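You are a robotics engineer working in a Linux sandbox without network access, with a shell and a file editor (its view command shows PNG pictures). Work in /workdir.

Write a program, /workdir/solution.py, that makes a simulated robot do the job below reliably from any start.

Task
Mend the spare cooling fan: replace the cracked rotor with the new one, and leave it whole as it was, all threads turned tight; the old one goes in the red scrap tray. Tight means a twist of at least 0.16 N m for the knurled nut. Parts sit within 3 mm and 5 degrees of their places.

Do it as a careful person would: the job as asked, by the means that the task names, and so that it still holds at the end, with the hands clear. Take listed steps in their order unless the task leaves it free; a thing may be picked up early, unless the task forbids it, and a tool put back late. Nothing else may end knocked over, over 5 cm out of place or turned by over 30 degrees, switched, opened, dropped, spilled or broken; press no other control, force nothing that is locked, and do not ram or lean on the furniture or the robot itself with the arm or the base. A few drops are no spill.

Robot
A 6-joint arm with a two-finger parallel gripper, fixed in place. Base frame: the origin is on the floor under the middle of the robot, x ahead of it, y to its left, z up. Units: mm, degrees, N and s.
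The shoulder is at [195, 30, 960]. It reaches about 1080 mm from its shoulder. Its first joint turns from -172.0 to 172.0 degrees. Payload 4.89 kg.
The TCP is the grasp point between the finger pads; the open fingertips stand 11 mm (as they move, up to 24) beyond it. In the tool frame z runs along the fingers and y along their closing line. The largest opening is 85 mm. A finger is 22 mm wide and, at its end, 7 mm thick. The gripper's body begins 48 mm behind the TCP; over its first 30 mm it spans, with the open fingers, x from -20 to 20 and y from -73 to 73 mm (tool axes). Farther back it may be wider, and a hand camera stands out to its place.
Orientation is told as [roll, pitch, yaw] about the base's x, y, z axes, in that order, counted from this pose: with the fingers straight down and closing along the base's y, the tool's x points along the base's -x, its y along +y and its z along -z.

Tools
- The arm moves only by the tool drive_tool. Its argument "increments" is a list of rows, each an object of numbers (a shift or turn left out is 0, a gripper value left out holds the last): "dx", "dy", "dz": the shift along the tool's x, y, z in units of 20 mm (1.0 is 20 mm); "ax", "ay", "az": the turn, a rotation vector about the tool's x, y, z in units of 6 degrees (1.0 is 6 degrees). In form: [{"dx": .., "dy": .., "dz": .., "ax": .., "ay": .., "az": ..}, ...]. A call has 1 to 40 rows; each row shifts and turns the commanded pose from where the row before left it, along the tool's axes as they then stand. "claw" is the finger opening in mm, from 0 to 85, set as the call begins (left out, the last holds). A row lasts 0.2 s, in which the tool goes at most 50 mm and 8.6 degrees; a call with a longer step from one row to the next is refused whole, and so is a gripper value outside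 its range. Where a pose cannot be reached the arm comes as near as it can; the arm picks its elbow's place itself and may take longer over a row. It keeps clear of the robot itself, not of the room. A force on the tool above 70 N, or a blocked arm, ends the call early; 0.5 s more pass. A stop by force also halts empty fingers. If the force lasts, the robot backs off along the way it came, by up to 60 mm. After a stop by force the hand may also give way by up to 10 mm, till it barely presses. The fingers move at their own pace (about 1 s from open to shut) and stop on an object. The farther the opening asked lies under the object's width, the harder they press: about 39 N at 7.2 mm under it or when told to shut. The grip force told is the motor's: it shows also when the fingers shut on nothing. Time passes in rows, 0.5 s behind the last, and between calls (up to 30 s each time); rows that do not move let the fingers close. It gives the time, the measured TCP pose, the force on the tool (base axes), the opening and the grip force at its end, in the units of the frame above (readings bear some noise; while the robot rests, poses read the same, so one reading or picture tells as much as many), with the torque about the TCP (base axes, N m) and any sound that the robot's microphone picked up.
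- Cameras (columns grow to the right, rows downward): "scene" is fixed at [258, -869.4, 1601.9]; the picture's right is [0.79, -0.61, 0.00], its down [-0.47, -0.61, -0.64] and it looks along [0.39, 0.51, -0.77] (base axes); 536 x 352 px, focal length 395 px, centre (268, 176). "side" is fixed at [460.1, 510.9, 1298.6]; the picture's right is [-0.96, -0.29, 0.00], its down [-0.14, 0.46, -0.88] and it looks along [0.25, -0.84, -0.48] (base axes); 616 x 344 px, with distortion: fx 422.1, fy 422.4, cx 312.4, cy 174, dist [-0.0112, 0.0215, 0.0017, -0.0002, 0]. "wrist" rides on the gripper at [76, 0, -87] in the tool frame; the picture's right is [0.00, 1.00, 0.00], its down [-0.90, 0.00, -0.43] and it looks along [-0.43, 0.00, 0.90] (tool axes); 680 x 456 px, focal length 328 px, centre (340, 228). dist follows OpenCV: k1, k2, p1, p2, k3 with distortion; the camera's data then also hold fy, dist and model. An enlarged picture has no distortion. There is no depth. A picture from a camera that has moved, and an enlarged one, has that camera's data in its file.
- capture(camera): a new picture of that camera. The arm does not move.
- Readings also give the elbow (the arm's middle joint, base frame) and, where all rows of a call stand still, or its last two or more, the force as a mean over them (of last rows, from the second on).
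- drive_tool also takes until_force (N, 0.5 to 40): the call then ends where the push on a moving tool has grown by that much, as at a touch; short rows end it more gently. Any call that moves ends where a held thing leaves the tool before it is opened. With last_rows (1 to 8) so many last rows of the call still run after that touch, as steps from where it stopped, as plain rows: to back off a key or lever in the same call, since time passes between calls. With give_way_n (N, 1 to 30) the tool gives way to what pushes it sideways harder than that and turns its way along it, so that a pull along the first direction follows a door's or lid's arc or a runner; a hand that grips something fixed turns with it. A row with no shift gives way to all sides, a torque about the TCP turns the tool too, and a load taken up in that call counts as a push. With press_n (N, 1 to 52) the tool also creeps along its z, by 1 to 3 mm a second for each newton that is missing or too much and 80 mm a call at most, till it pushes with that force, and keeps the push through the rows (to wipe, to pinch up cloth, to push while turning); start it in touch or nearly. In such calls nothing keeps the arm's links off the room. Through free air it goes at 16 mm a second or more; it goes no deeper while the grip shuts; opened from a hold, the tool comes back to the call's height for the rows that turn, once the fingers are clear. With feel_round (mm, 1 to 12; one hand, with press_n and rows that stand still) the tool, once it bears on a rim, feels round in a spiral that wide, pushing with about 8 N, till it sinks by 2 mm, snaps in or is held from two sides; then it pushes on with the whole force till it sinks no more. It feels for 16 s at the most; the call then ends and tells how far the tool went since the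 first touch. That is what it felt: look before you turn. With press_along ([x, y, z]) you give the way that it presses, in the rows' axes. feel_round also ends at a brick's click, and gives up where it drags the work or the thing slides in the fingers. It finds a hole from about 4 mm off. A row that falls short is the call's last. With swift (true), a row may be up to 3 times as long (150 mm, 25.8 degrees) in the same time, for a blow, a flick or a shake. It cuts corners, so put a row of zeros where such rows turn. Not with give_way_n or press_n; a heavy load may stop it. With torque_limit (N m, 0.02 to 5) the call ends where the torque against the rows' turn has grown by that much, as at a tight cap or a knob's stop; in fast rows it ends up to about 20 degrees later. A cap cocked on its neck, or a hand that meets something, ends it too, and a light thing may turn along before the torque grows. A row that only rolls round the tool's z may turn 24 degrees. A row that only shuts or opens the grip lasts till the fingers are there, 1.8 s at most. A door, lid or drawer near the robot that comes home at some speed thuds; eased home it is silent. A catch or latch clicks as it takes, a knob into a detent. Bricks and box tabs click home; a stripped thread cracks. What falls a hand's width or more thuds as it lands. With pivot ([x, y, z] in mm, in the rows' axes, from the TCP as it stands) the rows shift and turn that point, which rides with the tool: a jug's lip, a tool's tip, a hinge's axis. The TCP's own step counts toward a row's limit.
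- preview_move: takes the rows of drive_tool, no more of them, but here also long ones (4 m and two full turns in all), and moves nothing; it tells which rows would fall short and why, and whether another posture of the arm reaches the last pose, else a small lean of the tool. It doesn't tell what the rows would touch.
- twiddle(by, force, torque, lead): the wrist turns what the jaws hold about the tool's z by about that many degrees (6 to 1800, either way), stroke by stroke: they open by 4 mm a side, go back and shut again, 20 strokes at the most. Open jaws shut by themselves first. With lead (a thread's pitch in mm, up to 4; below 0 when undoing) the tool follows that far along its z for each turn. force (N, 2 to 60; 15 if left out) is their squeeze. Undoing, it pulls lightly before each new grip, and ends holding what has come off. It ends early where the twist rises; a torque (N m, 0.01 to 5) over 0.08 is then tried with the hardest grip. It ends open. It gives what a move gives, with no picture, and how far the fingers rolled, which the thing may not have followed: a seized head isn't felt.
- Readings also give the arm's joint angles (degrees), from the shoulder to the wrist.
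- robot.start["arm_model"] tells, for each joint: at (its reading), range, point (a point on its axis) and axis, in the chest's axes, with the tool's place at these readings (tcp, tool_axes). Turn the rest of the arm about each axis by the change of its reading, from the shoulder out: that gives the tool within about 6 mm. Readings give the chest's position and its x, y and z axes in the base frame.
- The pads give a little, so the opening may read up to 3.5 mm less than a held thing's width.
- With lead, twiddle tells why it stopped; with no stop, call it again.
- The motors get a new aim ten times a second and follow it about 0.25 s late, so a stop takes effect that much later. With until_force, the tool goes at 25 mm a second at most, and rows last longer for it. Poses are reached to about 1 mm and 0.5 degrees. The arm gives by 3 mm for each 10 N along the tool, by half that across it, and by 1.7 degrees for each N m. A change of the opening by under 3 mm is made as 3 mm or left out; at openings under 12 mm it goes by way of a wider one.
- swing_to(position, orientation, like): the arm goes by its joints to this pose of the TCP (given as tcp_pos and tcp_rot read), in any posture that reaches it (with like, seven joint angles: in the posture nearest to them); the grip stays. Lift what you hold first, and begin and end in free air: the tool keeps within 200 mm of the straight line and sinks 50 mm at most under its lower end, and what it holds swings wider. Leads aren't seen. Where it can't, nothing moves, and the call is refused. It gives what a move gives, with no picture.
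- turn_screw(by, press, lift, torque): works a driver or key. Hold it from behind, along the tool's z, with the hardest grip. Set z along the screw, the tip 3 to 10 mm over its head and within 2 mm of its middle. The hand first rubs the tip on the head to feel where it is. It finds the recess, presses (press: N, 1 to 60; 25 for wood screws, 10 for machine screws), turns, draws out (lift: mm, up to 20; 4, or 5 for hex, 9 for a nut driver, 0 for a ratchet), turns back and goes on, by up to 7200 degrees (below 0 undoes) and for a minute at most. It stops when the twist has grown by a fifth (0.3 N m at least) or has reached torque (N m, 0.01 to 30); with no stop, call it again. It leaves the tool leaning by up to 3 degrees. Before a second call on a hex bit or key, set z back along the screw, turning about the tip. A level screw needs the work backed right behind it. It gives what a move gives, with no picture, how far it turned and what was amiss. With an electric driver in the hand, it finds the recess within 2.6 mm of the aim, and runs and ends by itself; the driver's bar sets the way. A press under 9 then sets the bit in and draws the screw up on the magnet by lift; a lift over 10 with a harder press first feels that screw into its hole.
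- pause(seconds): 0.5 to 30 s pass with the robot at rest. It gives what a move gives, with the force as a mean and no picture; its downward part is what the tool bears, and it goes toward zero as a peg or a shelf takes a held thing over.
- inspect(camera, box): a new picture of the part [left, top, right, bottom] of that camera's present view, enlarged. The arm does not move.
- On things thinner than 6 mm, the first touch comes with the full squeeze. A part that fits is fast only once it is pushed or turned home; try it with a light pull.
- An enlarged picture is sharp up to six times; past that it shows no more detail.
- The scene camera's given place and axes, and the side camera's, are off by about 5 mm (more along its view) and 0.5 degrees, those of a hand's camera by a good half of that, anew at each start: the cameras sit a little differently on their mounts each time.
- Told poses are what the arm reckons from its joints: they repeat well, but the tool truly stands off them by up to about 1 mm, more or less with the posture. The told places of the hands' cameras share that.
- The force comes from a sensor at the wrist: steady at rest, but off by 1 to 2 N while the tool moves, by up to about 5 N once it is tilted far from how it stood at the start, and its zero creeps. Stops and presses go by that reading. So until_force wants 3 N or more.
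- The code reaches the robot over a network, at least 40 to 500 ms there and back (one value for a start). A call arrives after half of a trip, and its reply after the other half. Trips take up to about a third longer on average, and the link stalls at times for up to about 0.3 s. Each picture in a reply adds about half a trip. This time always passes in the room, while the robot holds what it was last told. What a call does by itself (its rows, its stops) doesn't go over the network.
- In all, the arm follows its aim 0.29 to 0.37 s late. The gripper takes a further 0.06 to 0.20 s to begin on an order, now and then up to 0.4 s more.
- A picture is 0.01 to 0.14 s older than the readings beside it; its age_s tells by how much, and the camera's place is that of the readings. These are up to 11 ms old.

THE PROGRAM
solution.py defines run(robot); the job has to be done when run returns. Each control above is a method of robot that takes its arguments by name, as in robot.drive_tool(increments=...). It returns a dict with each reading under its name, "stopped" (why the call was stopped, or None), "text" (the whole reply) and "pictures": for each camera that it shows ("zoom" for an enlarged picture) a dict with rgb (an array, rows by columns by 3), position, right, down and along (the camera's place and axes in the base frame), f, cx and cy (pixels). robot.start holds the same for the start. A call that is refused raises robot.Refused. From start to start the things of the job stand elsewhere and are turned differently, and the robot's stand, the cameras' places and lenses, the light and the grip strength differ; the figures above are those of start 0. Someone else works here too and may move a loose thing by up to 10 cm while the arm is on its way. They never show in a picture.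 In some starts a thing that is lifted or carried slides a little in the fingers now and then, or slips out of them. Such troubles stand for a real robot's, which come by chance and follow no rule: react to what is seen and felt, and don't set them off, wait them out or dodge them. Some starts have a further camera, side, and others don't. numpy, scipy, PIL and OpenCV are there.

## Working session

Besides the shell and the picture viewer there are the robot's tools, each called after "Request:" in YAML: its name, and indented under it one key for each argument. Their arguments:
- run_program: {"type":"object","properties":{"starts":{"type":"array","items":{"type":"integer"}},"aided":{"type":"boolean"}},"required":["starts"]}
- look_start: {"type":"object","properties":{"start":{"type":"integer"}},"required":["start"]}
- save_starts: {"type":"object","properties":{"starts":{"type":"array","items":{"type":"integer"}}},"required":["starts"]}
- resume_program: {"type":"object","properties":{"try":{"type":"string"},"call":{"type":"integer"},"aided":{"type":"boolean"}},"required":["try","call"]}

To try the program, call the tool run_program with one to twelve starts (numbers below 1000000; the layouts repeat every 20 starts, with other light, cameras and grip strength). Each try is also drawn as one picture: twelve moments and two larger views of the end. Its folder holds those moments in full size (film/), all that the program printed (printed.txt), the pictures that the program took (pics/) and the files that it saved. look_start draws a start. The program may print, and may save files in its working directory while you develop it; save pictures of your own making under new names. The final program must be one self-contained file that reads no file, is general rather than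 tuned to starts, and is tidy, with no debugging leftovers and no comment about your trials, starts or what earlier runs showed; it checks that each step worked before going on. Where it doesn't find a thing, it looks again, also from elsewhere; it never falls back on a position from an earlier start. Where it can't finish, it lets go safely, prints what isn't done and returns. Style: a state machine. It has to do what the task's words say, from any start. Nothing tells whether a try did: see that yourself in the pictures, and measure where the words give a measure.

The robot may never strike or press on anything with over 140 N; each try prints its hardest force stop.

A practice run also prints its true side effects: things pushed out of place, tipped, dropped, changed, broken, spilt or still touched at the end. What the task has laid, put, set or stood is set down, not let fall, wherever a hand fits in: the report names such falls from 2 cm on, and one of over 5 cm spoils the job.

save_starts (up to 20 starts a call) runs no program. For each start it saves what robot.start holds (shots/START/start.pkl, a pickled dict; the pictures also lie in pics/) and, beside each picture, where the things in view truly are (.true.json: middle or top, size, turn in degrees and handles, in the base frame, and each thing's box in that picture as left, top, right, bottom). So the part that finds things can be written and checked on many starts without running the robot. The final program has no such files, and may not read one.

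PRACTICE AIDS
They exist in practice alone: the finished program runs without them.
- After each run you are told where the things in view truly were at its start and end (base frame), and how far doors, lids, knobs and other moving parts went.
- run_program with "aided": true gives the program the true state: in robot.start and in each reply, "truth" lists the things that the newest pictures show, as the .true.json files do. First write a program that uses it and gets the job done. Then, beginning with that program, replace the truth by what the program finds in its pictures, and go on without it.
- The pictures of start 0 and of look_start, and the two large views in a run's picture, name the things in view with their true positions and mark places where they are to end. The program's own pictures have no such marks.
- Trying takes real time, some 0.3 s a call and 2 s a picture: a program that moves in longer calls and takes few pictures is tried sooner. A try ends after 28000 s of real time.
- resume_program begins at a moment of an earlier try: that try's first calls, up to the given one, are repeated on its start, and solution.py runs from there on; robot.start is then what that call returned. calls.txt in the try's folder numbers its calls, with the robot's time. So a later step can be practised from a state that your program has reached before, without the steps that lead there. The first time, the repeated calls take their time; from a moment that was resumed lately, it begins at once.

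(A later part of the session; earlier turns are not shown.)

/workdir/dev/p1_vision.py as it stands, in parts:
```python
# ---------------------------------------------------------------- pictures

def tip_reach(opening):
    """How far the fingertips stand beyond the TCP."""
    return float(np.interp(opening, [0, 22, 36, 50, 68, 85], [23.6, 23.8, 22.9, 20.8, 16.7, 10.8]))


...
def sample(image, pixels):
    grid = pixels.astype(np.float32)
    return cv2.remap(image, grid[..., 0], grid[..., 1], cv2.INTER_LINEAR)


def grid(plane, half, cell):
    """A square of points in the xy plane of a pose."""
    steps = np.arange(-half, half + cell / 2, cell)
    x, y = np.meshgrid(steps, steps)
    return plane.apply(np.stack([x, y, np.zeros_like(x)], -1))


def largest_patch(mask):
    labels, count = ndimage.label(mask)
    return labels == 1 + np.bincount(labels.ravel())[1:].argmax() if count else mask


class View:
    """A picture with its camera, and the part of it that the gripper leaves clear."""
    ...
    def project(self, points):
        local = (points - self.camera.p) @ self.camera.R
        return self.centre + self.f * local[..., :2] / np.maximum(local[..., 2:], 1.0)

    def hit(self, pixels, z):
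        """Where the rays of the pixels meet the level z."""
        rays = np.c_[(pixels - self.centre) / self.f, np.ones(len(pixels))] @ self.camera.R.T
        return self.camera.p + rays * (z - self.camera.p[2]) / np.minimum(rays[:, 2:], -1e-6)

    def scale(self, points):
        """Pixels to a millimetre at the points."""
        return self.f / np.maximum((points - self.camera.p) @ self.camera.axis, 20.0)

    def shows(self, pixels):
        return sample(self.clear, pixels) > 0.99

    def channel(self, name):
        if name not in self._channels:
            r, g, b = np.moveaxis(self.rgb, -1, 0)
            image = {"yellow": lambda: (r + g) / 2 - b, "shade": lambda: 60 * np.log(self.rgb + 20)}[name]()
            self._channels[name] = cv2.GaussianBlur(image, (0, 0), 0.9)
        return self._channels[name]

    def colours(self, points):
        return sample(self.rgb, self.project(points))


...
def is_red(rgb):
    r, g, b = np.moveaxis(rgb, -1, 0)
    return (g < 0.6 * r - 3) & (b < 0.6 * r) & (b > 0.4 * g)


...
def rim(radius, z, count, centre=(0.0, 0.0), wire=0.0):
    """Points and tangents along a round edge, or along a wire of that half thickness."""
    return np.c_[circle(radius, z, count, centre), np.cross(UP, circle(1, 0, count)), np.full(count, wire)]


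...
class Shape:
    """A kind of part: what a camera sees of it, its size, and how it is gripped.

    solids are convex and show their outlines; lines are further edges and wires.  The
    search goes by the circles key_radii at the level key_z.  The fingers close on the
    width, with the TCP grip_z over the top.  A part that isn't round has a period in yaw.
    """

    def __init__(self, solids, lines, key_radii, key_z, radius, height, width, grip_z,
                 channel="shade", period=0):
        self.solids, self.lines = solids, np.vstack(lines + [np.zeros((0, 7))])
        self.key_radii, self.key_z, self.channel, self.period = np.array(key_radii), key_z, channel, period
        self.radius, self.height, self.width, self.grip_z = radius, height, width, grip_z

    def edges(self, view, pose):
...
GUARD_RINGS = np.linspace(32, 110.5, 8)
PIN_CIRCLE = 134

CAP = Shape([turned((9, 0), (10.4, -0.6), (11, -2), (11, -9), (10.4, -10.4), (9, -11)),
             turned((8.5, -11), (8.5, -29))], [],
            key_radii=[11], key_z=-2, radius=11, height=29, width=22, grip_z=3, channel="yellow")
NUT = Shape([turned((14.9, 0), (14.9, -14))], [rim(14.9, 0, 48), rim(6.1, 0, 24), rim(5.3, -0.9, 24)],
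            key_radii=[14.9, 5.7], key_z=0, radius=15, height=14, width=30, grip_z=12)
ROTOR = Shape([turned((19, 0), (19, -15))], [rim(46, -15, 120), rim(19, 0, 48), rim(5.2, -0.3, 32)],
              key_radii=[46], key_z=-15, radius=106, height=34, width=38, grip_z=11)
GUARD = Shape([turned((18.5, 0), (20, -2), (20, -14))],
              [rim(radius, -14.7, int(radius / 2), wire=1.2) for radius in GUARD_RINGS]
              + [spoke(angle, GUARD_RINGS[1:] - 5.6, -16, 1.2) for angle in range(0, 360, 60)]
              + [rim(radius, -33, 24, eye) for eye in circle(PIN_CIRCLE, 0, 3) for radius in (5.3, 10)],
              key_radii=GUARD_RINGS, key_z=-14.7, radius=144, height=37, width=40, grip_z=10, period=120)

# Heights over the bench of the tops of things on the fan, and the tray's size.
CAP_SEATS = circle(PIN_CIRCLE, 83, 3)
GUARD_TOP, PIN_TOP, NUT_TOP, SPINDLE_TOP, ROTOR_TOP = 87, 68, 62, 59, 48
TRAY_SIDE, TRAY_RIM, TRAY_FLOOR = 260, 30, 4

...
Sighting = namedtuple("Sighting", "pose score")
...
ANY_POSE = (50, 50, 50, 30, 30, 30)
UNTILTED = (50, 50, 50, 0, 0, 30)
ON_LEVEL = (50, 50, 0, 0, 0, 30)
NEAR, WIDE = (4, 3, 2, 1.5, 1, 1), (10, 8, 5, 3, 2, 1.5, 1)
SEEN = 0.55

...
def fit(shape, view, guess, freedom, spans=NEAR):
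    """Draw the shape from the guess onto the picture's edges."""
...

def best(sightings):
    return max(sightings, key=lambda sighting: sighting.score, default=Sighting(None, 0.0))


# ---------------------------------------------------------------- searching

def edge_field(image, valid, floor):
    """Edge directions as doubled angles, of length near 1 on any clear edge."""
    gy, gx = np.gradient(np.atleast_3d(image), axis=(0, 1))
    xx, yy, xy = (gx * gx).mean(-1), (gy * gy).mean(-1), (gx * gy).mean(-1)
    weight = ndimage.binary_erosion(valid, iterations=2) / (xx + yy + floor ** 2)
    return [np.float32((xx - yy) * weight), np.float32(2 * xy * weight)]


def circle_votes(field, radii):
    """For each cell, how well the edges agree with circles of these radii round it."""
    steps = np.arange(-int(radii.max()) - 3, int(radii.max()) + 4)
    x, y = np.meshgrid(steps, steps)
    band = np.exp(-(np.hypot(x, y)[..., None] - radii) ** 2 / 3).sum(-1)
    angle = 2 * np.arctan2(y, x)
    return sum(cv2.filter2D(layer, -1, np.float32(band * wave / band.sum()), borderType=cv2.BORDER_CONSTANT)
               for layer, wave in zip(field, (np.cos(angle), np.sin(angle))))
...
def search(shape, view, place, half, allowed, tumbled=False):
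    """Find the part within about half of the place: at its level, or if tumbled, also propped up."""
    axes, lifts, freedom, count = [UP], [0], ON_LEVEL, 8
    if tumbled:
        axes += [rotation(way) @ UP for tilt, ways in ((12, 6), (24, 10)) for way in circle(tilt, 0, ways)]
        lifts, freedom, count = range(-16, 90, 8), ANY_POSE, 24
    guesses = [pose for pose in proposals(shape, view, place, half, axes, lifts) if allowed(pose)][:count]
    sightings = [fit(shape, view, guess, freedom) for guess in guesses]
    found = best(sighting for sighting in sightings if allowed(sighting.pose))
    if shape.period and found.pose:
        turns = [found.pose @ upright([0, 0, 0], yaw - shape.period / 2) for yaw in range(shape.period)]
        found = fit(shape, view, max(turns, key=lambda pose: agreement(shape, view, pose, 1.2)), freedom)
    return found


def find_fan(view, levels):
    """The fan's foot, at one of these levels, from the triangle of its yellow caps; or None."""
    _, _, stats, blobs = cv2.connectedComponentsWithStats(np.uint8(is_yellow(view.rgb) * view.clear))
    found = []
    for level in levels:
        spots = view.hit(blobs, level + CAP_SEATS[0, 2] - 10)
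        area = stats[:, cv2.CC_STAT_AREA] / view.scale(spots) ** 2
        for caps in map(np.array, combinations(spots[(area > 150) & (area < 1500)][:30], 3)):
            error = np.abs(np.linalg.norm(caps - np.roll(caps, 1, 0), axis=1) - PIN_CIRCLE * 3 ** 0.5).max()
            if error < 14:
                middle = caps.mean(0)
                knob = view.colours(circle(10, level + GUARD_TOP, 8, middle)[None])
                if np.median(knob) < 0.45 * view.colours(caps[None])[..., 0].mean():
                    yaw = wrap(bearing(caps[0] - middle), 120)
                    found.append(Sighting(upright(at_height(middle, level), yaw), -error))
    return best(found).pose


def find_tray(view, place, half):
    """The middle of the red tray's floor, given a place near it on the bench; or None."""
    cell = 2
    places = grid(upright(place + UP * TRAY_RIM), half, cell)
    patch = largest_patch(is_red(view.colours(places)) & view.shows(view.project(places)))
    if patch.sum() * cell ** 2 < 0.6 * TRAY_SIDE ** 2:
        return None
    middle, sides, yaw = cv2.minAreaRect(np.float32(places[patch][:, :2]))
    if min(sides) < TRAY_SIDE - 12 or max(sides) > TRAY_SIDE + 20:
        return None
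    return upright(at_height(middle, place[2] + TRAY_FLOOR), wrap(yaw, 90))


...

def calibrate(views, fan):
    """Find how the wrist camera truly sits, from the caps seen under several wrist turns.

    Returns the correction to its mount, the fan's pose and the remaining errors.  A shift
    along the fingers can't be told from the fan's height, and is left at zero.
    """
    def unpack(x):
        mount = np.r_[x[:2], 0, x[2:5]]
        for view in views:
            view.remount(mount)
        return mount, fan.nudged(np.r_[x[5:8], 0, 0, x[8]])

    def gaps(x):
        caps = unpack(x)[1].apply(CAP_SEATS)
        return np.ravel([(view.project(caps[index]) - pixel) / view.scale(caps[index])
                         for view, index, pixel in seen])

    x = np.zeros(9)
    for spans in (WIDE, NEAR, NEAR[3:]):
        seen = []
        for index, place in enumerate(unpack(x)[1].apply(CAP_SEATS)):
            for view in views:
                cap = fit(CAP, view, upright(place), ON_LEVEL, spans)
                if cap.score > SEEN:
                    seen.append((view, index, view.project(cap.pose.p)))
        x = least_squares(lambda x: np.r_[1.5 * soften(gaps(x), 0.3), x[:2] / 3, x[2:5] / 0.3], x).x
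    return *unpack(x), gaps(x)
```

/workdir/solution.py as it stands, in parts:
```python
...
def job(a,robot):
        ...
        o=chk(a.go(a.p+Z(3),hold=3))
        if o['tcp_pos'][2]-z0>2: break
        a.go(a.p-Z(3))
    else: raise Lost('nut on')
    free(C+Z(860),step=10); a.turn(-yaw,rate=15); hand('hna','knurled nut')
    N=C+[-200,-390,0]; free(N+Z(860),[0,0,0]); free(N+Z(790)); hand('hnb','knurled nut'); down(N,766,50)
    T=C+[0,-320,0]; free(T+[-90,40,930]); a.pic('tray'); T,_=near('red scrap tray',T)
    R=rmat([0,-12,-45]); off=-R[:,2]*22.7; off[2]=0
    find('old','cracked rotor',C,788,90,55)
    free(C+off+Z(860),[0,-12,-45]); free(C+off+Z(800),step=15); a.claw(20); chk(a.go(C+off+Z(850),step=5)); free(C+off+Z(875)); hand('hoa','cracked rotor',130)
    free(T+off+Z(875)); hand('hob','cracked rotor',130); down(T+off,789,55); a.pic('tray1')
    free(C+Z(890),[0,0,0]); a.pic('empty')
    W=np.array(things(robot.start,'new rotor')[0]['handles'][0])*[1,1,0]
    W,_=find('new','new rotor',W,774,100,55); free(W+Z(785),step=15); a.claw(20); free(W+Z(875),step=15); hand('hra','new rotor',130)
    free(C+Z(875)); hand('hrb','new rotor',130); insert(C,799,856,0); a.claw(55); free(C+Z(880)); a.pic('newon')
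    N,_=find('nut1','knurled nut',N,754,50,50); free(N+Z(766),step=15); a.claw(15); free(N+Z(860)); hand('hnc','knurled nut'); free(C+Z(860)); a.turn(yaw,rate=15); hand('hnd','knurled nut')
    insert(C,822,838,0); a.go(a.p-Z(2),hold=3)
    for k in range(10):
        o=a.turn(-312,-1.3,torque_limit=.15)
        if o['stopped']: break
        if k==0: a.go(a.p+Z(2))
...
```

View /workdir/v/a.png

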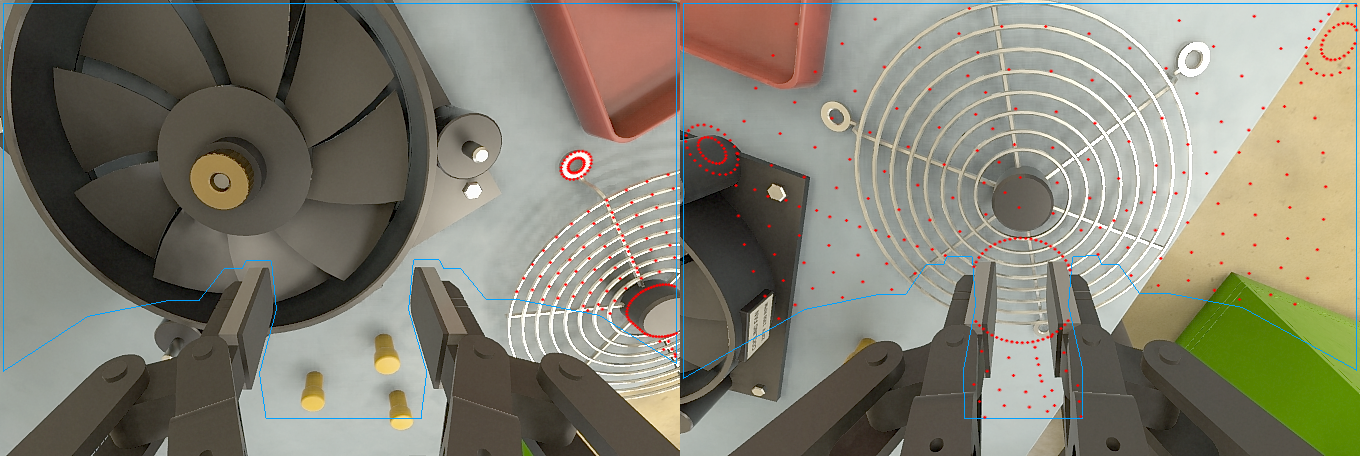

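```bash
cd /workdir; grep -h "STROKES\|TORQ" runs/011_start*/log.txt | tr '\n' ' ' | cut -c1-1500; python - <<'E'
s=open('dev/p1_vision.py').read()
a=s.index('def find_tray'); b=s.index('def calibrate')
s=s[:a]+'''def find_tray(view, level):
    """The middle of the red tray's floor, from the outline of its rim."""
    cell = 3
    places = grid(upright(view.middle(level + TRAY_RIM)), 450, cell)
    red = np.float32(np.where(is_red(view.colours(places)), 1, -1) * view.shows(view.project(places)))
    found = []
    for yaw in range(-44, 45, 2):
        beyond = np.abs(grid(upright([0, 0, 0], -yaw), 210, cell)).max(-1) - TRAY_SIDE / 2
        outline = np.float32(-np.sign(beyond) * (np.abs(beyond) < 12))
        votes = cv2.filter2D(red, -1, outline / np.abs(outline).sum(), borderType=cv2.BORDER_CONSTANT)
        middle = places.reshape(-1, 3)[votes.argmax()]
        found.append(Sighting(upright(at_height(middle, level + TRAY_FLOOR), yaw), votes.max()))
    return best(found)


def bare_bench(views, places):
    """Which of the places lie on the largest stretch that the views show free of edges."""
    bare = np.zeros(places.shape[:2], bool)
    for view in views:
        gradient = np.gradient(cv2.GaussianBlur(view.channel("shade"), (0, 0), 1.5), axis=(0, 1))
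        slope = np.sqrt(np.square(gradient).sum(0).mean(-1))
        limit = max(0.9, 5 * np.percentile(slope, 25))
        edges = ndimage.binary_propagation(slope > 2 * limit, mask=slope > limit)
        smooth = largest_patch(~ndimage.binary_dilation(edges, iterations=2)
                               & (view.clear > 0) & ~is_red(view.rgb))
        bare |= sample(np.float32(smooth), view.project(places)) > 0.5
    return bare


'''+s[b:]
s=s.replace('''    def scale(self, points):''','''    def middle(self, z):
        """The place at the level z that a wrist picture shows midway over the fingers."""
        return self.hit(self.centre * [[1, 0.7]], z)[0]

    def scale(self, points):''')
s=s.replace('''def __init__(self, solids, lines, key_radii, key_z, radius, height, width, grip_z,''','''def __init__(self, solids, lines, key_radii, key_z, footprint, height, width, grip_z,''')
s=s.replace("self.radius, self.height, self.width, self.grip_z = radius, height, width, grip_z","self.footprint, self.height, self.width, self.grip_z = footprint, height, width, grip_z")
s=s.replace('''    search goes by the circles key_radii at the level key_z.  The fingers close on the
    width, with the TCP grip_z over the top.  A part that isn't round has a period in yaw.
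''','''    search goes by the circles key_radii at the level key_z.  The footprint lists discs as
    (centre, radius).  The fingers close on the width, with the TCP grip_z over the top.
    A part that isn't round has a period in yaw.
''')
s=s.replace("key_z=-2, radius=11, height=29,","key_z=-2, footprint=[(ORIGIN, 11)],\n            height=29,").replace("key_z=0, radius=15,","key_z=0, footprint=[(ORIGIN, 15)],").replace("key_z=-15, radius=106,","key_z=-15, footprint=[(ORIGIN, 106)],")
s=s.replace("key_z=-14.7, radius=144, height=37,","key_z=-14.7, footprint=[(ORIGIN, 112)] + [(eye, 10) for eye in EYES],\n              height=37,").replace("for eye in circle(PIN_CIRCLE, 0, 3) for","for eye in EYES for").replace("PIN_CIRCLE = 134\n","PIN_CIRCLE = 134\nEYES = circle(PIN_CIRCLE, 0, 3)\n").replace("CAP_SEATS = circle(PIN_CIRCLE, 83, 3)\nGUARD_TOP, PIN_TOP, NUT_TOP, SPINDLE_TOP, ROTOR_TOP = 87, 68, 62, 59, 48\n","GUARD_TOP, CAP_TOP, PIN_TOP, NUT_TOP, SPINDLE_TOP, ROTOR_TOP = 87, 83, 68, 62, 59, 48\nCAP_SEATS = EYES + UP * CAP_TOP\n").replace("CAP_SEATS[0, 2]","CAP_TOP").replace("upright([0, 0, 0],","upright(ORIGIN,")
s=s.replace('''ON_LEVEL = (50, 50, 0, 0, 0, 30)
''','''ON_LEVEL = (50, 50, 0, 0, 0, 30)
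ON_AXIS = (0, 0, 50, 0, 0, 0)
''').replace("SEEN = 0.55","SEEN, SURE = 0.55, 0.66         # scores of a sighting that will do, and of one that ends a search")
s=s.replace('''def best(sightings):
    return max(sightings, key=lambda sighting: sighting.score, default=Sighting(None, 0.0))
''','''def best(sightings):
    return max(sightings, key=lambda sighting: sighting.score, default=Sighting(None, 0.0))


def fit_resting(shape, view, guess, levels):
    """Fit a part that most likely stands upright, with its top at one of these levels."""
    free = best(fit(shape, view, start, ANY_POSE)
                for start in (guess, fit(shape, view, guess, ON_LEVEL, WIDE).pose))
    level = min(levels, key=lambda z: abs(z - free.pose.p[2]))
    place = view.hit(view.project(free.pose.p)[None], level)[0]
    resting = fit(shape, view, upright(place, free.pose.yaw), ON_LEVEL)
    return resting if resting.score > free.score - 0.1 and abs(level - free.pose.p[2]) < 8 else free


def fit_held(shape, view, guess):
    """Fit a part that may have slid in the fingers; a tilt too small to tell is left out."""
    free = best(fit(shape, view, guess.shifted(-UP * slide), ANY_POSE) for slide in (0, 4, 8, -4))
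    if np.radians(angle_between(free.pose.axis, guess.axis)) * shape.key_radii.max() > 0.4:
        return free
    return fit(shape, view, Pose(free.pose.p, swing(free.pose.axis, guess.axis) @ free.pose.R), UNTILTED)
''')
open('dev/p1_vision.py','w').write(s)
s=open('dev/p0_geometry.py').read()
s=s.replace("UP = np.array([0.0, 0.0, 1.0])","ORIGIN, UP = np.zeros(3), np.array([0.0, 0.0, 1.0])")
s=s.replace('''def spin(angle):''','''def rotation_vector(matrix):
    return Rotation.from_matrix(matrix).as_rotvec(degrees=True)


def spin(angle):''')
open('dev/p0_geometry.py','w').write(s)
E
cat > dev/p2_arm.py <<'E'
# ---------------------------------------------------------------- the arm

class Setback(Exception):
    """A step didn't work; it may be tried again."""


class Arm:
    """Moves the hand along straight lines, takes its pictures and keeps the latest readings."""

    LINKS, WRIST_AHEAD, WRIST_ASIDE, WRIST_UP = 808, 100, 134, 242
    ROWS_A_CALL = 40

    def __init__(self, robot):
        self.robot = robot
        self.base = np.add(robot.start["chest position"], robot.start["arm_model"]["point"][0])
        self.mount = np.zeros(6)
        self.full_view = None
        self._read(robot.start)
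        self.aim = self.hand

    def _read(self, reply):
        axes = Rotation.from_euler("xyz", reply["tcp_rot"], degrees=True).as_matrix()
        self.hand = Pose(np.array(reply["tcp_pos"], float), axes)
        self.push = (reply.get("mean force") or reply["force"])[2]
        self.twist = reply["moment"][2]
        self.opening = reply["grip_width"]
        self.shoulder, self.wrist = reply["joint angles"][0], reply["joint angles"][-1]
        self.text = reply["text"]

    def reach(self, z):
        """How far from its base the arm can hold the hand upright at this level."""
        rise = min(z + self.WRIST_UP - self.base[2], self.LINKS)
        return np.hypot(np.sqrt(self.LINKS ** 2 - rise ** 2) + self.WRIST_AHEAD, self.WRIST_ASIDE)

    def drive(self, waypoints, rest=0, **options):
        """Go through the waypoints, then stand for so many rows; tells whether a stop came first."""
        poses = [self.aim] + waypoints
        rows = []
        for step in (a.inverse() @ b for a, b in zip(poses, waypoints)):
            values = np.r_[TOOL_AXES @ step.p / 20, TOOL_AXES @ rotation_vector(step.R) / 6]
            rows.append({key: float(value) for key, value in zip(("dx", "dy", "dz", "ax", "ay", "az"), values)
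                         if abs(value) > 1e-6})
        rows += [{}] * rest
        for first in range(0, len(rows), self.ROWS_A_CALL):
            reply = self.robot.drive_tool(increments=rows[first:first + self.ROWS_A_CALL], **options)
            self._read(reply)
            self.aim = poses[min(first + self.ROWS_A_CALL, len(waypoints))]
            if "row's line" in self.text:
                way = unit(poses[-1].p - poses[0].p)
                self.aim = self.aim.shifted(way * ((self.hand.p - self.aim.p) @ way))
            elif reply["stopped"] or "out of reach" in self.text:
                self.aim = self.hand
            if "left the tool" in self.text:
                raise Setback("a part slipped out of the fingers")
            if "out of reach" in self.text:
                raise Setback("a pose was out of reach")
            if reply["stopped"]:
                return True
        return False

    def glide(self, goal, step, **options):
        """Go straight to the goal, turning the way that keeps the wrist within its range."""
        start = self.aim
        swung = wrap(bearing(goal.p - self.base) - bearing(start.p - self.base))
        turn = self.wrist + swung - wrap(self.wrist + swung - goal.yaw + start.yaw)
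        lean, last_lean = (rotation_vector(swing(UP, pose.axis)) for pose in (start, goal))
        count = 1 + int(max(np.linalg.norm(goal.p - start.p) / step,
                            (abs(turn) + np.linalg.norm(last_lean - lean)) / 8))
        return self.drive([Pose(start.p + np.round(share * (goal.p - start.p), 1),
                                rotation(lean + share * (last_lean - lean)) @ spin(start.yaw + share * turn))
                           for share in np.arange(1, count + 1) / count], **options)

    def move(self, goal, step=35, tolerance=0.7, **options):
        """Go to the goal through free air, and make up for what the hand falls short."""
        for _ in range(3):
            if self.glide(goal, step, rest=2, **options):
                raise Setback("the arm was stopped on its way")
            miss = goal.inverse() @ self.hand
            if max(np.linalg.norm(miss.p), 1.6 * np.linalg.norm(rotation_vector(miss.R))) < tolerance:
                return
            self.aim = self.hand

    def nudge(self, up):
        """Shift the aim up by a little; tells how far the hand followed."""
        before = self.hand.p[2]
        self.glide(self.aim.shifted(UP * up), 2, rest=3)
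        return self.hand.p[2] - before

    def roll(self, angle, rise=0.0, step=8, **options):
        """Turn about the fingers' axis; tells whether a stop came first."""
        count = 1 + int(abs(angle) / step)
        return self.drive([self.aim @ upright(UP * round(share * rise, 1), round(share * angle, 1))
                           for share in np.arange(1, count + 1) / count], **options)

    def claw(self, opening):
        self.drive([], rest=1, claw=opening)

    def _view(self, picture):
        return View(picture, self.hand, self.opening, self.mount)

    def look(self):
        self.full_view = self._view(self.robot.capture(camera="wrist")["pictures"]["wrist"])
        return self.full_view

    def look_at(self, shape, pose):
        """A wrist picture, enlarged round the part where that is small in it."""
        full = self.full_view
        place = (full.hand @ self.hand.inverse() @ pose).apply(-UP * 10)
        size = np.array(full.rgb.shape[1::-1])
        share = (shape.key_radii.max() + 18) * full.scale(place) / size[1]
        if share > 0.45:
            return self.look()
        half = np.round(size * share)
        middle = np.clip(np.round(full.project(place)), half, size - half)
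        box = [int(edge) for edge in np.r_[middle - half, middle + half]]
        return self._view(self.robot.inspect(camera="wrist", box=box)["pictures"]["zoom"])


E
cat > dev/p3_job.py <<'E'
# ---------------------------------------------------------------- handling

TRAVEL = 138            # the TCP's height over the bench at which a held part clears the fan
HOVER = 45              # how far over its grip the hand looks at a part
MAP_HALF, MAP_CELL = 700, 5
PITCH, THREAD = 1.5, 9  # the nut's thread, and its length
STROKE = 310            # the wrist's turn in one grip
TIGHT = 0.28            # well over the 0.16 N m asked for


class Part:
    """One thing of the job: where it was last seen, and where it belongs on the fan."""

    def __init__(self, name, shape, seat, yaw=0.0):
        self.name, self.shape, self.seat, self.pose = name, shape, seat, seat
        self.yaw = yaw          # the hand's yaw at the seat
        self.spot = None        # its place on the bench while it is off
        self.grip = None        # its pose in the hand
        self.home = True        # whether it is known to sit on its seat


class Job:
    """What is known of the bench and the parts, and the ways to handle them."""

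    def __init__(self, robot):
        self.robot, self.arm = robot, Arm(robot)
        self.fan = self.tray = self.held = self.floor_room = None
        self.caps, self.parts = [], []
        self.guard = self.nut = self.old_rotor = self.new_rotor = None

    @property
    def bench(self):
        return self.fan.p[2]

    def list_parts(self):
        def seat(top):
            return self.fan.shifted(UP * top)

        self.caps = [Part("cap", CAP, upright(place), wrap(bearing(place - self.fan.p), 180))
                     for place in self.fan.apply(CAP_SEATS)]
        self.guard = Part("guard", GUARD, seat(GUARD_TOP), self.fan.yaw)
        self.nut = Part("nut", NUT, seat(NUT_TOP))
        self.old_rotor = Part("cracked rotor", ROTOR, seat(ROTOR_TOP))
        self.new_rotor = Part("new rotor", ROTOR, seat(ROTOR_TOP))
        self.parts = [self.guard, self.nut, *self.caps, self.old_rotor, self.new_rotor]

    # ---- room on the bench

    def room(self, places, part):
        """How far the places are from the bench's edge and from anything on it but the part."""
        cells = (places[..., :2] - self.fan.p[:2] + MAP_HALF) / MAP_CELL
        gaps = [np.linalg.norm((places - pose.apply(centre))[..., :2], axis=-1) - radius
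                for other in self.parts if other is not part
                for pose in (other.pose, other.spot) if pose
                for centre, radius in other.shape.footprint]
        return np.min([sample(self.floor_room, cells)] + gaps, 0)

    def choose_spot(self, part):
        """Give the part a roomy place on the bench before the fan, other than the one it had."""
        places = grid(upright(self.fan.p + UP * part.shape.height), MAP_HALF, MAP_CELL)
        slack = np.min([self.room(places + self.fan.R @ centre, part) - radius
                        for centre, radius in part.shape.footprint], 0)
        out = np.linalg.norm((places - self.arm.base)[..., :2], axis=-1)
        usable = (slack > 0) & (out > 320) & (out < 800) & (places[..., 0] < self.fan.p[0])
        if part.spot:
            usable &= np.linalg.norm(places - part.spot.p, axis=-1) > 80
        if not usable.any():
            raise Setback(f"there is no room on the bench for the {part.name}")
        merit = np.minimum(slack, 60) - 0.05 * np.linalg.norm(places - self.fan.p, axis=-1)
        part.spot = Pose(places[usable][merit[usable].argmax()], self.fan.R)

    # ---- going and looking

    def travel(self, goal, **options):
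        """Take the hand to the goal by a way that clears the fan."""
        arm, level = self.arm, self.bench + TRAVEL
        if apart(arm.hand.p, goal.p) > 25:
            if arm.hand.p[2] < level - 5:
                arm.move(arm.aim.at_height(level), tolerance=5)
            if goal.p[2] < level - 5:
                arm.move(goal.at_height(level), tolerance=5, **options)
        arm.move(goal, **options)

    def overlook(self, place, height, yaw=0.0):
        """A picture of the place from so high over the bench, or from as near as the arm gets."""
        arm, z = self.arm, self.bench + height
        out = at_height(place - arm.base, 0)
        distance = np.clip(np.linalg.norm(out), 240 + 0.4 * height, arm.reach(z))
        tcp = at_height(arm.base + unit(out) * distance, z)
        self.travel(Pose(tcp, swing(UP, tcp - at_height(place, self.bench)) @ spin(yaw)), tolerance=5, claw=85)
        return arm.look()

    def tour(self):
        """Pictures of the bench all round the fan."""
        for offset in ((-40, -320, 0), (-280, -260, 0), (-280, 220, 0), (-40, 320, 0)):
            yield self.overlook(self.fan.p + offset, 330)

    def levels(self, part):
        return [part.seat.p[2], self.bench + part.shape.height]

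    def spot_part(self, part, view, tumbled=False):
        """Search a whole picture for the part, leaving its twins aside."""
        shape = part.shape
        twins = [other.pose.p for other in self.parts if other is not part and other.shape is shape]

        def allowed(pose):
            return (pose.p[2] > self.bench + shape.height - 12 and pose.tilt < 40
                    and all(apart(pose.p, twin) > shape.footprint[0][1] + 8 for twin in twins))

        middle = view.middle(self.bench + shape.height + 16 * tumbled)
        return search(shape, view, middle, 280 / view.scale(middle), allowed, tumbled)

    def find(self, part):
        """Search for the part: round its last known place, then from higher up, then all over."""
        views = (self.overlook(part.pose.p, height, yaw) for height, yaw in ((190, 0), (280, -40)))
        found = best([])
        for view in chain(views, self.tour()):
            for tumbled in (False, True):
                found = best([found, self.spot_part(part, view, tumbled)])
                if found.score > SURE:
                    return found.pose
        if found.score < SEEN:
            raise Setback(f"the {part.name} is nowhere to be seen")
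        return found.pose

    def confirm(self, part):
        """Look whether the part is about where it was thought to be, and note its pose."""
        seen = fit_resting(part.shape, self.arm.look_at(part.shape, part.pose), part.pose, self.levels(part))
        if seen.score > SEEN:
            part.pose = seen.pose
        return seen.score > SEEN

    def find_tray(self):
        for view in chain([self.overlook(self.tray.p - [30, 0, 0], 300)], self.tour()):
            tray = find_tray(view, self.bench)
            if tray.score > SEEN:
                return tray.pose
        raise Setback("the scrap tray is nowhere to be seen")

    # ---- picking up

    def finger_yaw(self, part):
        """The hand's yaw for a grip: in line with the part, or where the fingers have room."""
        if part.shape.period:
            return wrap(part.pose.yaw, part.shape.period)
        if apart(part.pose.p, part.seat.p) < 10:
            return part.yaw
        fingers = np.array([[(0, side * (part.shape.width / 2 + 16), 0) for side in (-1, 1)]])
        return max((0, -30, 30, -60, 60, -90),
                   key=lambda yaw: min(self.room(upright(part.pose.p, yaw).apply(fingers), part).min(), 22))

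    def grasp_pose(self, part, target):
        """The hand's pose on the part; it leans outward where the part or its target needs that."""
        arm = self.arm
        far = max(part.pose.p, target.p, key=lambda place: apart(place, arm.base))
        sine = np.clip((apart(far, arm.base) - arm.reach(self.bench + TRAVEL)) / arm.WRIST_UP, 0, 0.4)
        yaw = bearing(far - arm.base) if sine else self.finger_yaw(part)
        axes = swing(UP, part.pose.axis) @ spin(yaw) @ rotation([0, -np.degrees(np.arcsin(sine)), 0])
        return Pose(part.pose.apply(-UP * 6) + axes[:, 2] * (6 + part.shape.grip_z + 6 * sine), axes)

    def reach_for(self, part, target):
        """Bring the open fingers round the part, which may have been moved meanwhile."""
        arm = self.arm
        for _ in range(4):
            grasp = self.grasp_pose(part, target)
            self.travel(grasp.shifted(grasp.axis * HOVER), claw=part.shape.width + 20)
            if not self.confirm(part):
                part.pose = self.find(part)
                continue
            hover, grasp = grasp, self.grasp_pose(part, target)
            if np.linalg.norm(grasp.p - hover.p) > 4 or angle_between(grasp.axis, hover.axis) > 4:
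                continue
            arm.move(grasp, step=5, until_force=8)
            if self.confirm(part) and apart(self.grasp_pose(part, target).p, arm.hand.p) < 2:
                return
            arm.move(grasp.shifted(grasp.axis * HOVER), step=10, tolerance=5)
        raise Setback(f"the fingers couldn't be set round the {part.name}")

    def holds(self, part):
        return -5 < self.arm.opening - part.shape.width < 2

    def close_on(self, part):
        self.arm.claw(part.shape.width - 16)
        if not self.holds(part):
            raise Setback(f"the fingers didn't close on the {part.name}")

    def take(self, part, target):
        """Pick the part up, unless it is in the hand already."""
        if self.held is not part:
            self.reach_for(part, target)
            self.close_on(part)
            self.lift(part)

    def lift(self, part):
        """Draw the gripped part straight up from where it sits."""
        arm = self.arm
        self.held, part.grip, part.home = part, arm.hand.inverse() @ part.pose, False
        if arm.glide(arm.aim.shifted(UP * 48), 5, until_force=30):
            self.held = None
            raise Setback(f"the {part.name} doesn't come free")
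        droop = part.shape.footprint[0][1] * np.sin(np.radians(part.pose.tilt))
        arm.move(arm.aim.at_height(max(arm.aim.p[2], self.bench + TRAVEL + droop)), step=15, tolerance=5)

    # ---- putting down

    def hand_for(self, part, target):
        """The hand's pose that brings the held part to the target."""
        hand = target @ part.grip.inverse()
        if apart(target.p, self.arm.base) > self.arm.reach(self.bench + TRAVEL):
            yaw = bearing(target.p - self.arm.base)
        else:
            yaw = part.yaw if apart(target.p, part.seat.p) < 10 else 0
        turn = yaw - hand.yaw
        if part.shape.period:
            turn -= wrap(turn, part.shape.period)
        return target @ upright(ORIGIN, turn) @ part.grip.inverse()

    def measure_grip(self, part):
        arm = self.arm
        guess = arm.hand @ part.grip
        seen = fit_held(part.shape, arm.look_at(part.shape, guess), guess)
        if not self.holds(part) or seen.score < SEEN:
            raise Setback(f"the {part.name} isn't seen between the fingers")
        part.pose, part.grip = seen.pose, arm.hand.inverse() @ seen.pose

    def carry(self, part, target):
        """Bring the held part to the target, by how it is seen to sit in the fingers there."""
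        self.arm.move(self.hand_for(part, upright((self.arm.aim @ part.grip).p, part.pose.yaw)), tolerance=5) \
            if part.pose.tilt > 5 else None
        self.travel(self.hand_for(part, target))
        self.measure_grip(part)
        self.arm.move(self.hand_for(part, target))

    def arrived(self, part, target):
        """Whether the held part is down at the target, by the hand's height or else by sight."""
        if (self.arm.hand @ part.grip).p[2] > target.p[2] + 3:
            self.measure_grip(part)
        return (self.arm.hand @ part.grip).p[2] < target.p[2] + 3

    def let_go(self, part):
        """Open the fingers, draw back, and see that the part stays."""
        arm = self.arm
        if self.held:
            self.held, part.pose = None, arm.hand @ part.grip
        arm.claw(part.shape.width + 20)
        arm.move(arm.aim.shifted(arm.aim.axis * HOVER), step=15)
        if not self.confirm(part):
            raise Setback(f"the {part.name} didn't stay where it was put")

    def set_down(self, part, target, clearance=16):
        """Lower the held part till it touches; tells whether it then stands at the target."""
        self.carry(part, target.shifted(UP * clearance))
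        self.arm.glide(self.hand_for(part, target.shifted(-UP * 6)), 3, until_force=3.5)
        return self.arrived(part, target)

    def park(self, part):
        self.take(part, part.spot)
        if not self.set_down(part, part.spot):
            self.choose_spot(part)
            raise Setback(f"something lies where the {part.name} was to go")
        self.let_go(part)

    def slide_on(self, part, target, peg_top):
        """Lower the held part over its peg or pegs down to the target, feeling for them if need be."""
        arm = self.arm
        self.carry(part, target.at_height(self.bench + peg_top + part.shape.height + 14))
        for _ in range(5):
            goal = at_height(arm.aim.p, self.hand_for(part, target).p[2])
            arm.glide(Pose(goal - UP * 3, arm.aim.R), 3, until_force=6)
            if arm.hand.p[2] < goal[2] + 3:
                return
            if arm.nudge(-4) > -1:
                arm.nudge(4)
                if self.arrived(part, target):
                    return
                if not self.feel_round():
                    break
        raise Setback(f"the {part.name} doesn't slide on")

    def feel_round(self):
        arm, before = self.arm, self.arm.hand.p[2]
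        arm.drive([], rest=5, press_n=8, feel_round=4)
        arm.aim = Pose(arm.hand.p, arm.aim.R)
        return arm.hand.p[2] < before - 1.5

    def check_seated(self, part):
        part.home = (np.linalg.norm(part.pose.p - part.seat.p) < 2.5 and part.pose.tilt < 4)
        if not part.home:
            raise Setback(f"the {part.name} isn't on its seat")

    # ---- the nut

    def stroke(self, way, **options):
        """Take a new grip on the nut and turn it: way 1 undoes it, -1 does it up."""
        arm = self.arm
        arm.claw(NUT.width + 12)
        arm.roll(arm.wrist - way * STROKE / 2, step=20)
        self.close_on(self.nut)
        lowest = self.nut.seat.p[2] + NUT.grip_z
        return arm.roll(way * STROKE, max(way * PITCH * STROKE / 360, lowest - arm.aim.p[2]), **options)

    def nut_is_free(self):
        """Try the gripped nut with a light pull."""
        free = self.arm.nudge(3) > 2
        if not free:
            self.arm.nudge(-3)
        return free

    def unscrew_nut(self):
        nut = self.nut
        self.reach_for(nut, nut.seat)
        for _ in range(12):
            self.stroke(1)
            nut.pose = nut.pose.at_height(self.arm.hand.p[2] - NUT.grip_z)
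            if self.nut_is_free():
                nut.pose = nut.pose.at_height(self.arm.hand.p[2] - NUT.grip_z)
                return self.lift(nut)
        raise Setback("the nut doesn't come off")


E
cat > dev/p4_states.py <<'E'
# ---------------------------------------------------------------- the states

class State(Enum):
    FIND_FAN = "find the fan"
    CALIBRATE = "measure the fan's place"
    SURVEY = "find the new rotor, the tray and room for the parts"
    PULL_CAPS = "pull the caps off"
    LIFT_GUARD = "lift the guard off"
    UNDO_NUT = "undo the nut"
    SCRAP_ROTOR = "put the cracked rotor in the scrap tray"
    FIT_ROTOR = "put the new rotor on"
    START_NUT = "start the nut on its thread"
    TIGHTEN_NUT = "tighten the nut"
    FIT_GUARD = "put the guard back"
    FIT_CAPS = "push the caps home"
    CHECK = "look the work over"
    GIVE_UP = "give up"
    END = "end"


def locate_fan(job):
    arm = job.arm

    def sweep():
        yield View(job.robot.capture(camera="scene")["pictures"]["scene"])
        for heading in (-25, 10, -60, 45):
            arm.move(upright(arm.base + spin(heading) @ [420, 0, 150], heading), tolerance=5, claw=85)
            yield arm.look()

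    for view in sweep():
        job.fan = find_fan(view, range(600, 900, 8))
        if job.fan:
            job.fan = find_fan(job.overlook(job.fan.p, 240, job.fan.yaw), job.bench + np.arange(-60, 60, 3))
        if job.fan:
            return State.CALIBRATE
    raise Setback("the fan is nowhere to be seen")


def measure_fan(job):
    """Calibrate the wrist camera on the caps, and get the height by touching the guard's knob."""
    arm = job.arm
    stations = ((0, 0, 200, 0), (0, 0, 190, 105), (-50, -100, 140, 50), (40, 0, 150, 0),
                (-50, 100, 140, -50), (0, 0, 190, -115))
    views = [job.overlook(job.fan.p + [x, y, 0], height, yaw) for x, y, height, yaw in stations]
    mount, fan, errors = calibrate(views, job.fan)
    if len(errors) < 18 or np.median(np.abs(errors)) > 0.4:
        raise Setback("the pictures of the caps don't agree")
    opening = 15
    touch = upright(fan.p + UP * (GUARD_TOP + tip_reach(opening)))
    job.travel(touch.shifted(UP * 18), claw=opening)
    if not arm.glide(touch.shifted(-UP * 15), 2, until_force=3.5):
        raise Setback("the guard's knob isn't felt")
    arm.nudge(-1)
    mount[2] = arm.hand.p[2] - touch.p[2]
    arm.mount, job.fan = mount, fan.shifted(UP * mount[2])
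    job.list_parts()
    return State.SURVEY


def survey(job):
    views = list(job.tour())
    tray = best(find_tray(view, job.bench) for view in views)
    rotor = best(job.spot_part(job.new_rotor, view) for view in views)
    if tray.score < SEEN:
        raise Setback("the scrap tray is nowhere to be seen")
    job.tray = tray.pose
    job.new_rotor.pose = rotor.pose if rotor.score > SURE else job.find(job.new_rotor)
    places = grid(upright(job.fan.p), MAP_HALF, MAP_CELL)
    under_its_way = np.linalg.norm(places - (job.new_rotor.pose.p + job.fan.p) / 2, axis=-1) < 120
    job.floor_room = np.float32(ndimage.distance_transform_edt(bare_bench(views, places) & ~under_its_way, MAP_CELL))
    for part in (job.guard, job.nut, *job.caps):
        job.choose_spot(part)
    return State.PULL_CAPS


def pull_caps(job):
    for cap in job.caps:
        if job.held is cap or apart(cap.pose.p, cap.spot.p) > 10:
            job.park(cap)
    return State.LIFT_GUARD


def lift_guard(job):
    job.park(job.guard)
    return State.UNDO_NUT


def undo_nut(job):
    if not job.held and apart(job.nut.pose.p, job.nut.seat.p) < 3:
        job.unscrew_nut()
    job.park(job.nut)
    return State.SCRAP_ROTOR


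def scrap_rotor(job):
    rotor = job.old_rotor
    if job.held:
        job.choose_spot(rotor)
        job.park(rotor)
    job.tray = job.find_tray()
    target = job.tray.shifted(UP * ROTOR.height)
    job.take(rotor, target)
    if not job.set_down(rotor, target, TRAY_RIM + 12):
        raise Setback("the cracked rotor doesn't go down into the tray")
    job.let_go(rotor)
    return State.FIT_ROTOR


def fit_rotor(job):
    arm, rotor = job.arm, job.new_rotor
    job.take(rotor, rotor.seat)
    behind = arm.aim.p[0] - job.fan.p[0]
    if behind > 10:                         # come round by the near side, clear of the leaflet
        arm.move(arm.aim.shifted([-behind, 0, 0]), tolerance=5)
    job.slide_on(rotor, rotor.seat, SPINDLE_TOP)
    job.let_go(rotor)
    job.check_seated(rotor)
    return State.START_NUT


def start_nut(job):
    arm, nut = job.arm, job.nut
    job.take(nut, nut.seat)
    job.travel(job.hand_for(nut, nut.seat.shifted(UP * 50)), tolerance=5)
    nut.yaw = arm.hand.yaw + arm.wrist + STROKE / 2
    job.slide_on(nut, nut.seat.shifted(UP * (THREAD - 1)), SPINDLE_TOP)
    arm.nudge(-2)
    arm.roll(-STROKE, -PITCH * STROKE / 360, torque_limit=0.15)
    arm.nudge(2)
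    if job.nut_is_free():
        raise Setback("the nut didn't take its thread")
    job.held, nut.pose = None, arm.hand @ nut.grip
    return State.TIGHTEN_NUT


def tighten_nut(job):
    arm, nut = job.arm, job.nut
    if job.holds(nut):
        job.let_go(nut)
    job.reach_for(nut, nut.seat)
    if not any(job.stroke(-1, torque_limit=0.12) for _ in range(10)):
        raise Setback("the nut turns without getting tight")
    arm.claw(NUT.width + 12)
    arm.roll(arm.wrist, step=20, rest=3)
    slack = arm.twist
    job.close_on(nut)
    for _ in range(40):
        arm.roll(-2, rest=2)
        if arm.twist - slack > TIGHT:
            break
    else:
        raise Setback("the nut doesn't get tight")
    print(f"The nut is tightened to {arm.twist - slack:.2f} N m.")
    nut.pose = nut.seat.at_height(arm.hand.p[2] - NUT.grip_z)
    job.let_go(nut)
    job.check_seated(nut)
    return State.FIT_GUARD


def fit_guard(job):
    guard = job.guard
    job.take(guard, guard.seat)
    job.slide_on(guard, guard.seat, PIN_TOP)
    job.let_go(guard)
    job.check_seated(guard)
    return State.FIT_CAPS


def fit_caps(job):
    arm = job.arm
    for cap in job.caps:
        if not cap.home:
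            job.take(cap, cap.seat)
            unloaded = arm.push
            job.slide_on(cap, cap.seat, PIN_TOP)
            for _ in range(6):
                arm.nudge(-2.5)
                if arm.push - unloaded > 16:
                    break
            arm.nudge(arm.hand.p[2] - arm.aim.p[2])
            job.let_go(cap)
            job.check_seated(cap)
    return State.CHECK


def check(job):
    job.overlook(job.fan.p, 220)
    return State.END


def recover(job):
    """After a setback: note what was dropped, and bring the hand up into free air."""
    arm, part = job.arm, job.held
    arm.drive([], rest=4)
    if part and not job.holds(part):
        job.held = None
        part.pose = upright(at_height(arm.hand.p, job.bench + part.shape.height))
    if not job.held:
        arm.claw(min(arm.opening + 20, 85))
    if job.fan and arm.hand.p[2] < job.bench + TRAVEL - 5:
        arm.move(arm.aim.at_height(job.bench + TRAVEL), step=5, until_force=30)


def give_up(job):
    return State.END


STEPS = {State.FIND_FAN: locate_fan, State.CALIBRATE: measure_fan, State.SURVEY: survey,
         State.PULL_CAPS: pull_caps, State.LIFT_GUARD: lift_guard, State.UNDO_NUT: undo_nut,
         State.SCRAP_ROTOR: scrap_rotor, State.FIT_ROTOR: fit_rotor, State.START_NUT: start_nut,
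         State.TIGHTEN_NUT: tighten_nut, State.FIT_GUARD: fit_guard, State.FIT_CAPS: fit_caps,
         State.CHECK: check, State.GIVE_UP: give_up}
TRIES = 5


def run(robot):
    job, state, setbacks = Job(robot), State.FIND_FAN, Counter()
    troubled = False
    while state is not State.END:
        try:
            if troubled:
                recover(job)
            troubled = False
            state = STEPS[state](job)
        except (Setback, robot.Refused) as trouble:
            print(f"Trying to {state.value}: {trouble}.")
            troubled = True
            setbacks[state] += 1
            if setbacks[state] >= TRIES:
                state = State.END if state is State.GIVE_UP else State.GIVE_UP
E
sed -i 's/from itertools import combinations/from itertools import chain, combinations/' dev/p0_geometry.py
cat > dev/dbg.py <<'E'


np.set_printoptions(precision=1, suppress=True, linewidth=200)
_L = []
def _log(*a):
    if not _L: _L.append(open('log.txt', 'w', buffering=1))
    _L[0].write(' '.join(str(x) for x in a) + '\n')
_print = print
def print(*a): _print(*a); _log('PRINT', *a)
def _ps(p): return 'None' if p is None else f'{p.p} y{p.yaw:.1f} t{p.tilt:.1f}'
def _wrap(owner, name, after):
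    g = isinstance(owner, dict); f = owner[name] if g else getattr(owner, name)
    def w(*a, **k):
        r = None
        try:
            r = f(*a, **k); return r
        finally: after(r, *a, **k)
    if g: owner[name] = w
    else: setattr(owner, name, w)
def _drv(r, s, wp, rest=0, **k):
    ex = [l[:110] for l in s.text.split('\n') if not l.startswith(('tcp_', 'moment:', 'grip_', 'joint', 'elbow', 'chest', 'mean force'))]
    _log(' drv', len(wp), k, _ps(s.hand), 'aim-', s.aim.p - s.hand.p, 'Mz', s.twist, 'w', s.opening, 'j6', s.wrist, *ex)
_wrap(Arm, 'drive', _drv)
_N = Counter()
def _pic(r, *a): _N['p'] += 1; _log(' pic', _N['p'])
_wrap(Arm, '_view', _pic)
for _n in ('fit_resting', 'fit_held', 'search', 'find_tray'):
    _wrap(globals(), _n, lambda r, *a, _n=_n, **k: r and _log('SEE', _n, _ps(r.pose), round(float(r.score), 2)))
_wrap(globals(), 'calibrate', lambda r, *a: r and _log('CAL', r[0].round(2).tolist(), _ps(r[1]), len(r[2]), round(r[2].std(), 2)))
_wrap(Job, 'measure_grip', lambda r, s, p: _log('GRIP', p.name, _ps(p.grip)))
_wrap(Job, 'choose_spot', lambda r, s, p: _log('SPOT', p.name, p.spot and p.spot.p - s.fan.p))
for _s in list(STEPS): _wrap(STEPS, _s, lambda r, j, _s=_s: _log('STATE', _s.name, '->', r and r.name, _ps(j.fan)))
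E
cat > dev/b.sh <<'E'
#!/bin/sh
# build: b.sh [extra dev files]
cd /workdir; cat dev/p[0-9]_*.py "$@" > solution.py; python -c "import solution"; rm -rf __pycache__; wc -l solution.py
E
chmod +x dev/b.sh; dev/b.sh dev/dbg.py; grep -h "row's line\|left the tool\|torque grew" runs/011_start{3,2}/log.txt | cut -d'|' -f2 | cut -c1-400 | sed 's/[0-9.-]\+/N/g' | sort | uniq -c | sort -rn | head -5
```

```text
STROKES 6 TORQ [0.22, 0.22, 0.25, 0.3, 0.31, 0.31, 0.32, 0.43] STROKES 6 TORQ [0.2, 0.22, 0.25, 0.28, 0.28, 0.27, 0.3, 0.55] STROKES 6 TORQ [0.21, 0.22, 0.26, 0.27, 0.3, 0.31, 0.31, 0.3, 0.48] STROKES 6 TORQ [0.22, 0.23, 0.26, 0.29, 0.3, 0.32, 0.29, 0.32, 0.61] STROKES 6 TORQ [0.22, 0.24, 0.25, 0.29, 0.31, 0.31, 0.32, 0.31, 0.72] STROKES 6 TORQ [0.18, 0.18, 0.22, 0.23, 0.28, 0.28, 0.26, 0.27, 0.52] STROKES 6 TORQ [0.22, 0.23, 0.24, 0.25, 0.27, 0.28, 0.28, 0.57] STROKES 6 TORQ [0.19, 0.18, 0.2, 0.25, 0.27, 0.3, 0.28, 0.27, 0.46] STROKES 6 TORQ [0.19, 0.2, 0.23, 0.25, 0.29, 0.3, 0.28, 0.3, 0.64] 
1233 solution.py
     17  stopped in row N: the force on the tool changed by as much as was asked; the commanded pose now lies on the row's line, as far along as the tool got 
      1 stopped in row N: the held thing left the tool; the commanded pose is now the measured one
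      1  stopped in row N: the torque grew by the amount asked; the commanded pose is now the measured one 
      1  stopped in row N: the held thing left the tool; the commanded pose is now the measured one 
```

Request:
run_program:
  starts: [20,23]

```text
start 20: the program crashed; ended at 426 s after 224 calls; force stops 0; side effects: fn nut is still touched; picture: runs/012_start20/film.png
truly, at the start (base frame, mm): new rotor middle [666.0, -43.0, 757.0], turned -70.0 degrees; wire guard middle [770.0, -310.0, 808.0], turned -90.0 degrees; knurled nut middle [754.0, -310.0, 795.0], turned -90.0 degrees; retaining cap middle [888.0, -310.0, 809.0], turned -90.0 degrees; retaining cap middle [687.0, -194.0, 809.0], turned -90.0 degrees; retaining cap middle [687.0, -426.0, 809.0], turned -90.0 degrees; cracked rotor middle [754.0, -310.0, 771.0], turned -90.0 degrees; red scrap tray top [754.0, -630.0, 744.0], turned -90.0 degrees
truly, at the end (base frame, mm): new rotor middle [754.0, -310.0, 771.0], turned -68.0 degrees; wire guard middle [505.0, 135.0, 758.0], turned -90.0 degrees; knurled nut middle [544.0, -331.0, 859.0], turned 157.0 degrees; retaining cap middle [529.0, -245.0, 754.0], turned -90.0 degrees; retaining cap middle [544.0, -420.0, 754.0], turned -30.0 degrees; retaining cap middle [514.0, -160.0, 754.0], turned -150.0 degrees; cracked rotor middle [751.0, -631.0, 761.0], turned -90.0 degrees; red scrap tray top [754.0, -630.0, 744.0], turned -90.0 degrees; red scrap tray middle [754.0, -630.0, 755.0], turned -90.0 degrees
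Traceback (most recent call last):
  File "solution.py", line 1195, in run
    state = STEPS[state](job)
  File "solution.py", line 1217, in w
    r = f(*a, **k); return r
  File "solution.py", line 1095, in start_nut
    job.travel(job.hand_for(nut, nut.seat.shifted(UP * 50)), tolerance=5)
    ~~~~~~~~~~^^^^^^^^^^^^^^^^^^^^^^^^^^^^^^^^^^^^^^^^^^^^^^^^^^^^^^^^^^^
  File "solution.py", line 732, in travel
    arm.move(goal.at_height(level), tolerance=5, **options)
    ~~~~~~~~^^^^^^^^^^^^^^^^^^^^^^^^^^^^^^^^^^^^^^^^^^^^^^^
TypeError: <run_path>.Arm.move() got multiple values for keyword argument 'tolerance'

start 23: the program crashed; ended at 522 s after 250 calls; force stops 0; side effects: fn nut is still touched; picture: runs/012_start23/film.png
truly, at the start (base frame, mm): new rotor middle [569.0, 149.0, 757.0], turned -148.0 degrees; wire guard middle [620.0, -160.0, 808.0], turned -90.0 degrees; knurled nut middle [604.0, -160.0, 795.0], turned -90.0 degrees; retaining cap middle [738.0, -160.0, 809.0], turned -90.0 degrees; retaining cap middle [537.0, -44.0, 809.0], turned -90.0 degrees; retaining cap middle [537.0, -276.0, 809.0], turned -90.0 degrees; cracked rotor middle [604.0, -160.0, 771.0], turned -90.0 degrees; red scrap tray top [604.0, -480.0, 744.0], turned -90.0 degrees; red scrap tray middle [604.0, -480.0, 755.0], turned -90.0 degrees
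truly, at the end (base frame, mm): new rotor middle [605.0, -160.0, 771.0], turned -148.0 degrees; wire guard middle [360.0, 279.0, 758.0], turned -92.0 degrees; knurled nut middle [394.0, -160.0, 859.0], turned 157.0 degrees; retaining cap middle [392.0, -250.0, 754.0], turned -90.0 degrees; retaining cap middle [394.0, -70.0, 754.0], turned -30.0 degrees; retaining cap middle [400.0, -334.0, 754.0], turned -150.0 degrees; cracked rotor middle [603.0, -480.0, 761.0], turned -90.0 degrees; red scrap tray top [604.0, -480.0, 744.0], turned -90.0 degrees; red scrap tray middle [604.0, -480.0, 755.0], turned -90.0 degrees
Traceback (most recent call last):
  File "solution.py", line 1195, in run
    state = STEPS[state](job)
  File "solution.py", line 1217, in w
    r = f(*a, **k); return r
  File "solution.py", line 1095, in start_nut
    job.travel(job.hand_for(nut, nut.seat.shifted(UP * 50)), tolerance=5)
    ~~~~~~~~~~^^^^^^^^^^^^^^^^^^^^^^^^^^^^^^^^^^^^^^^^^^^^^^^^^^^^^^^^^^^
  File "solution.py", line 732, in travel
    arm.move(goal.at_height(level), tolerance=5, **options)
    ~~~~~~~~^^^^^^^^^^^^^^^^^^^^^^^^^^^^^^^^^^^^^^^^^^^^^^^
TypeError: <run_path>.Arm.move() got multiple values for keyword argument 'tolerance'
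```

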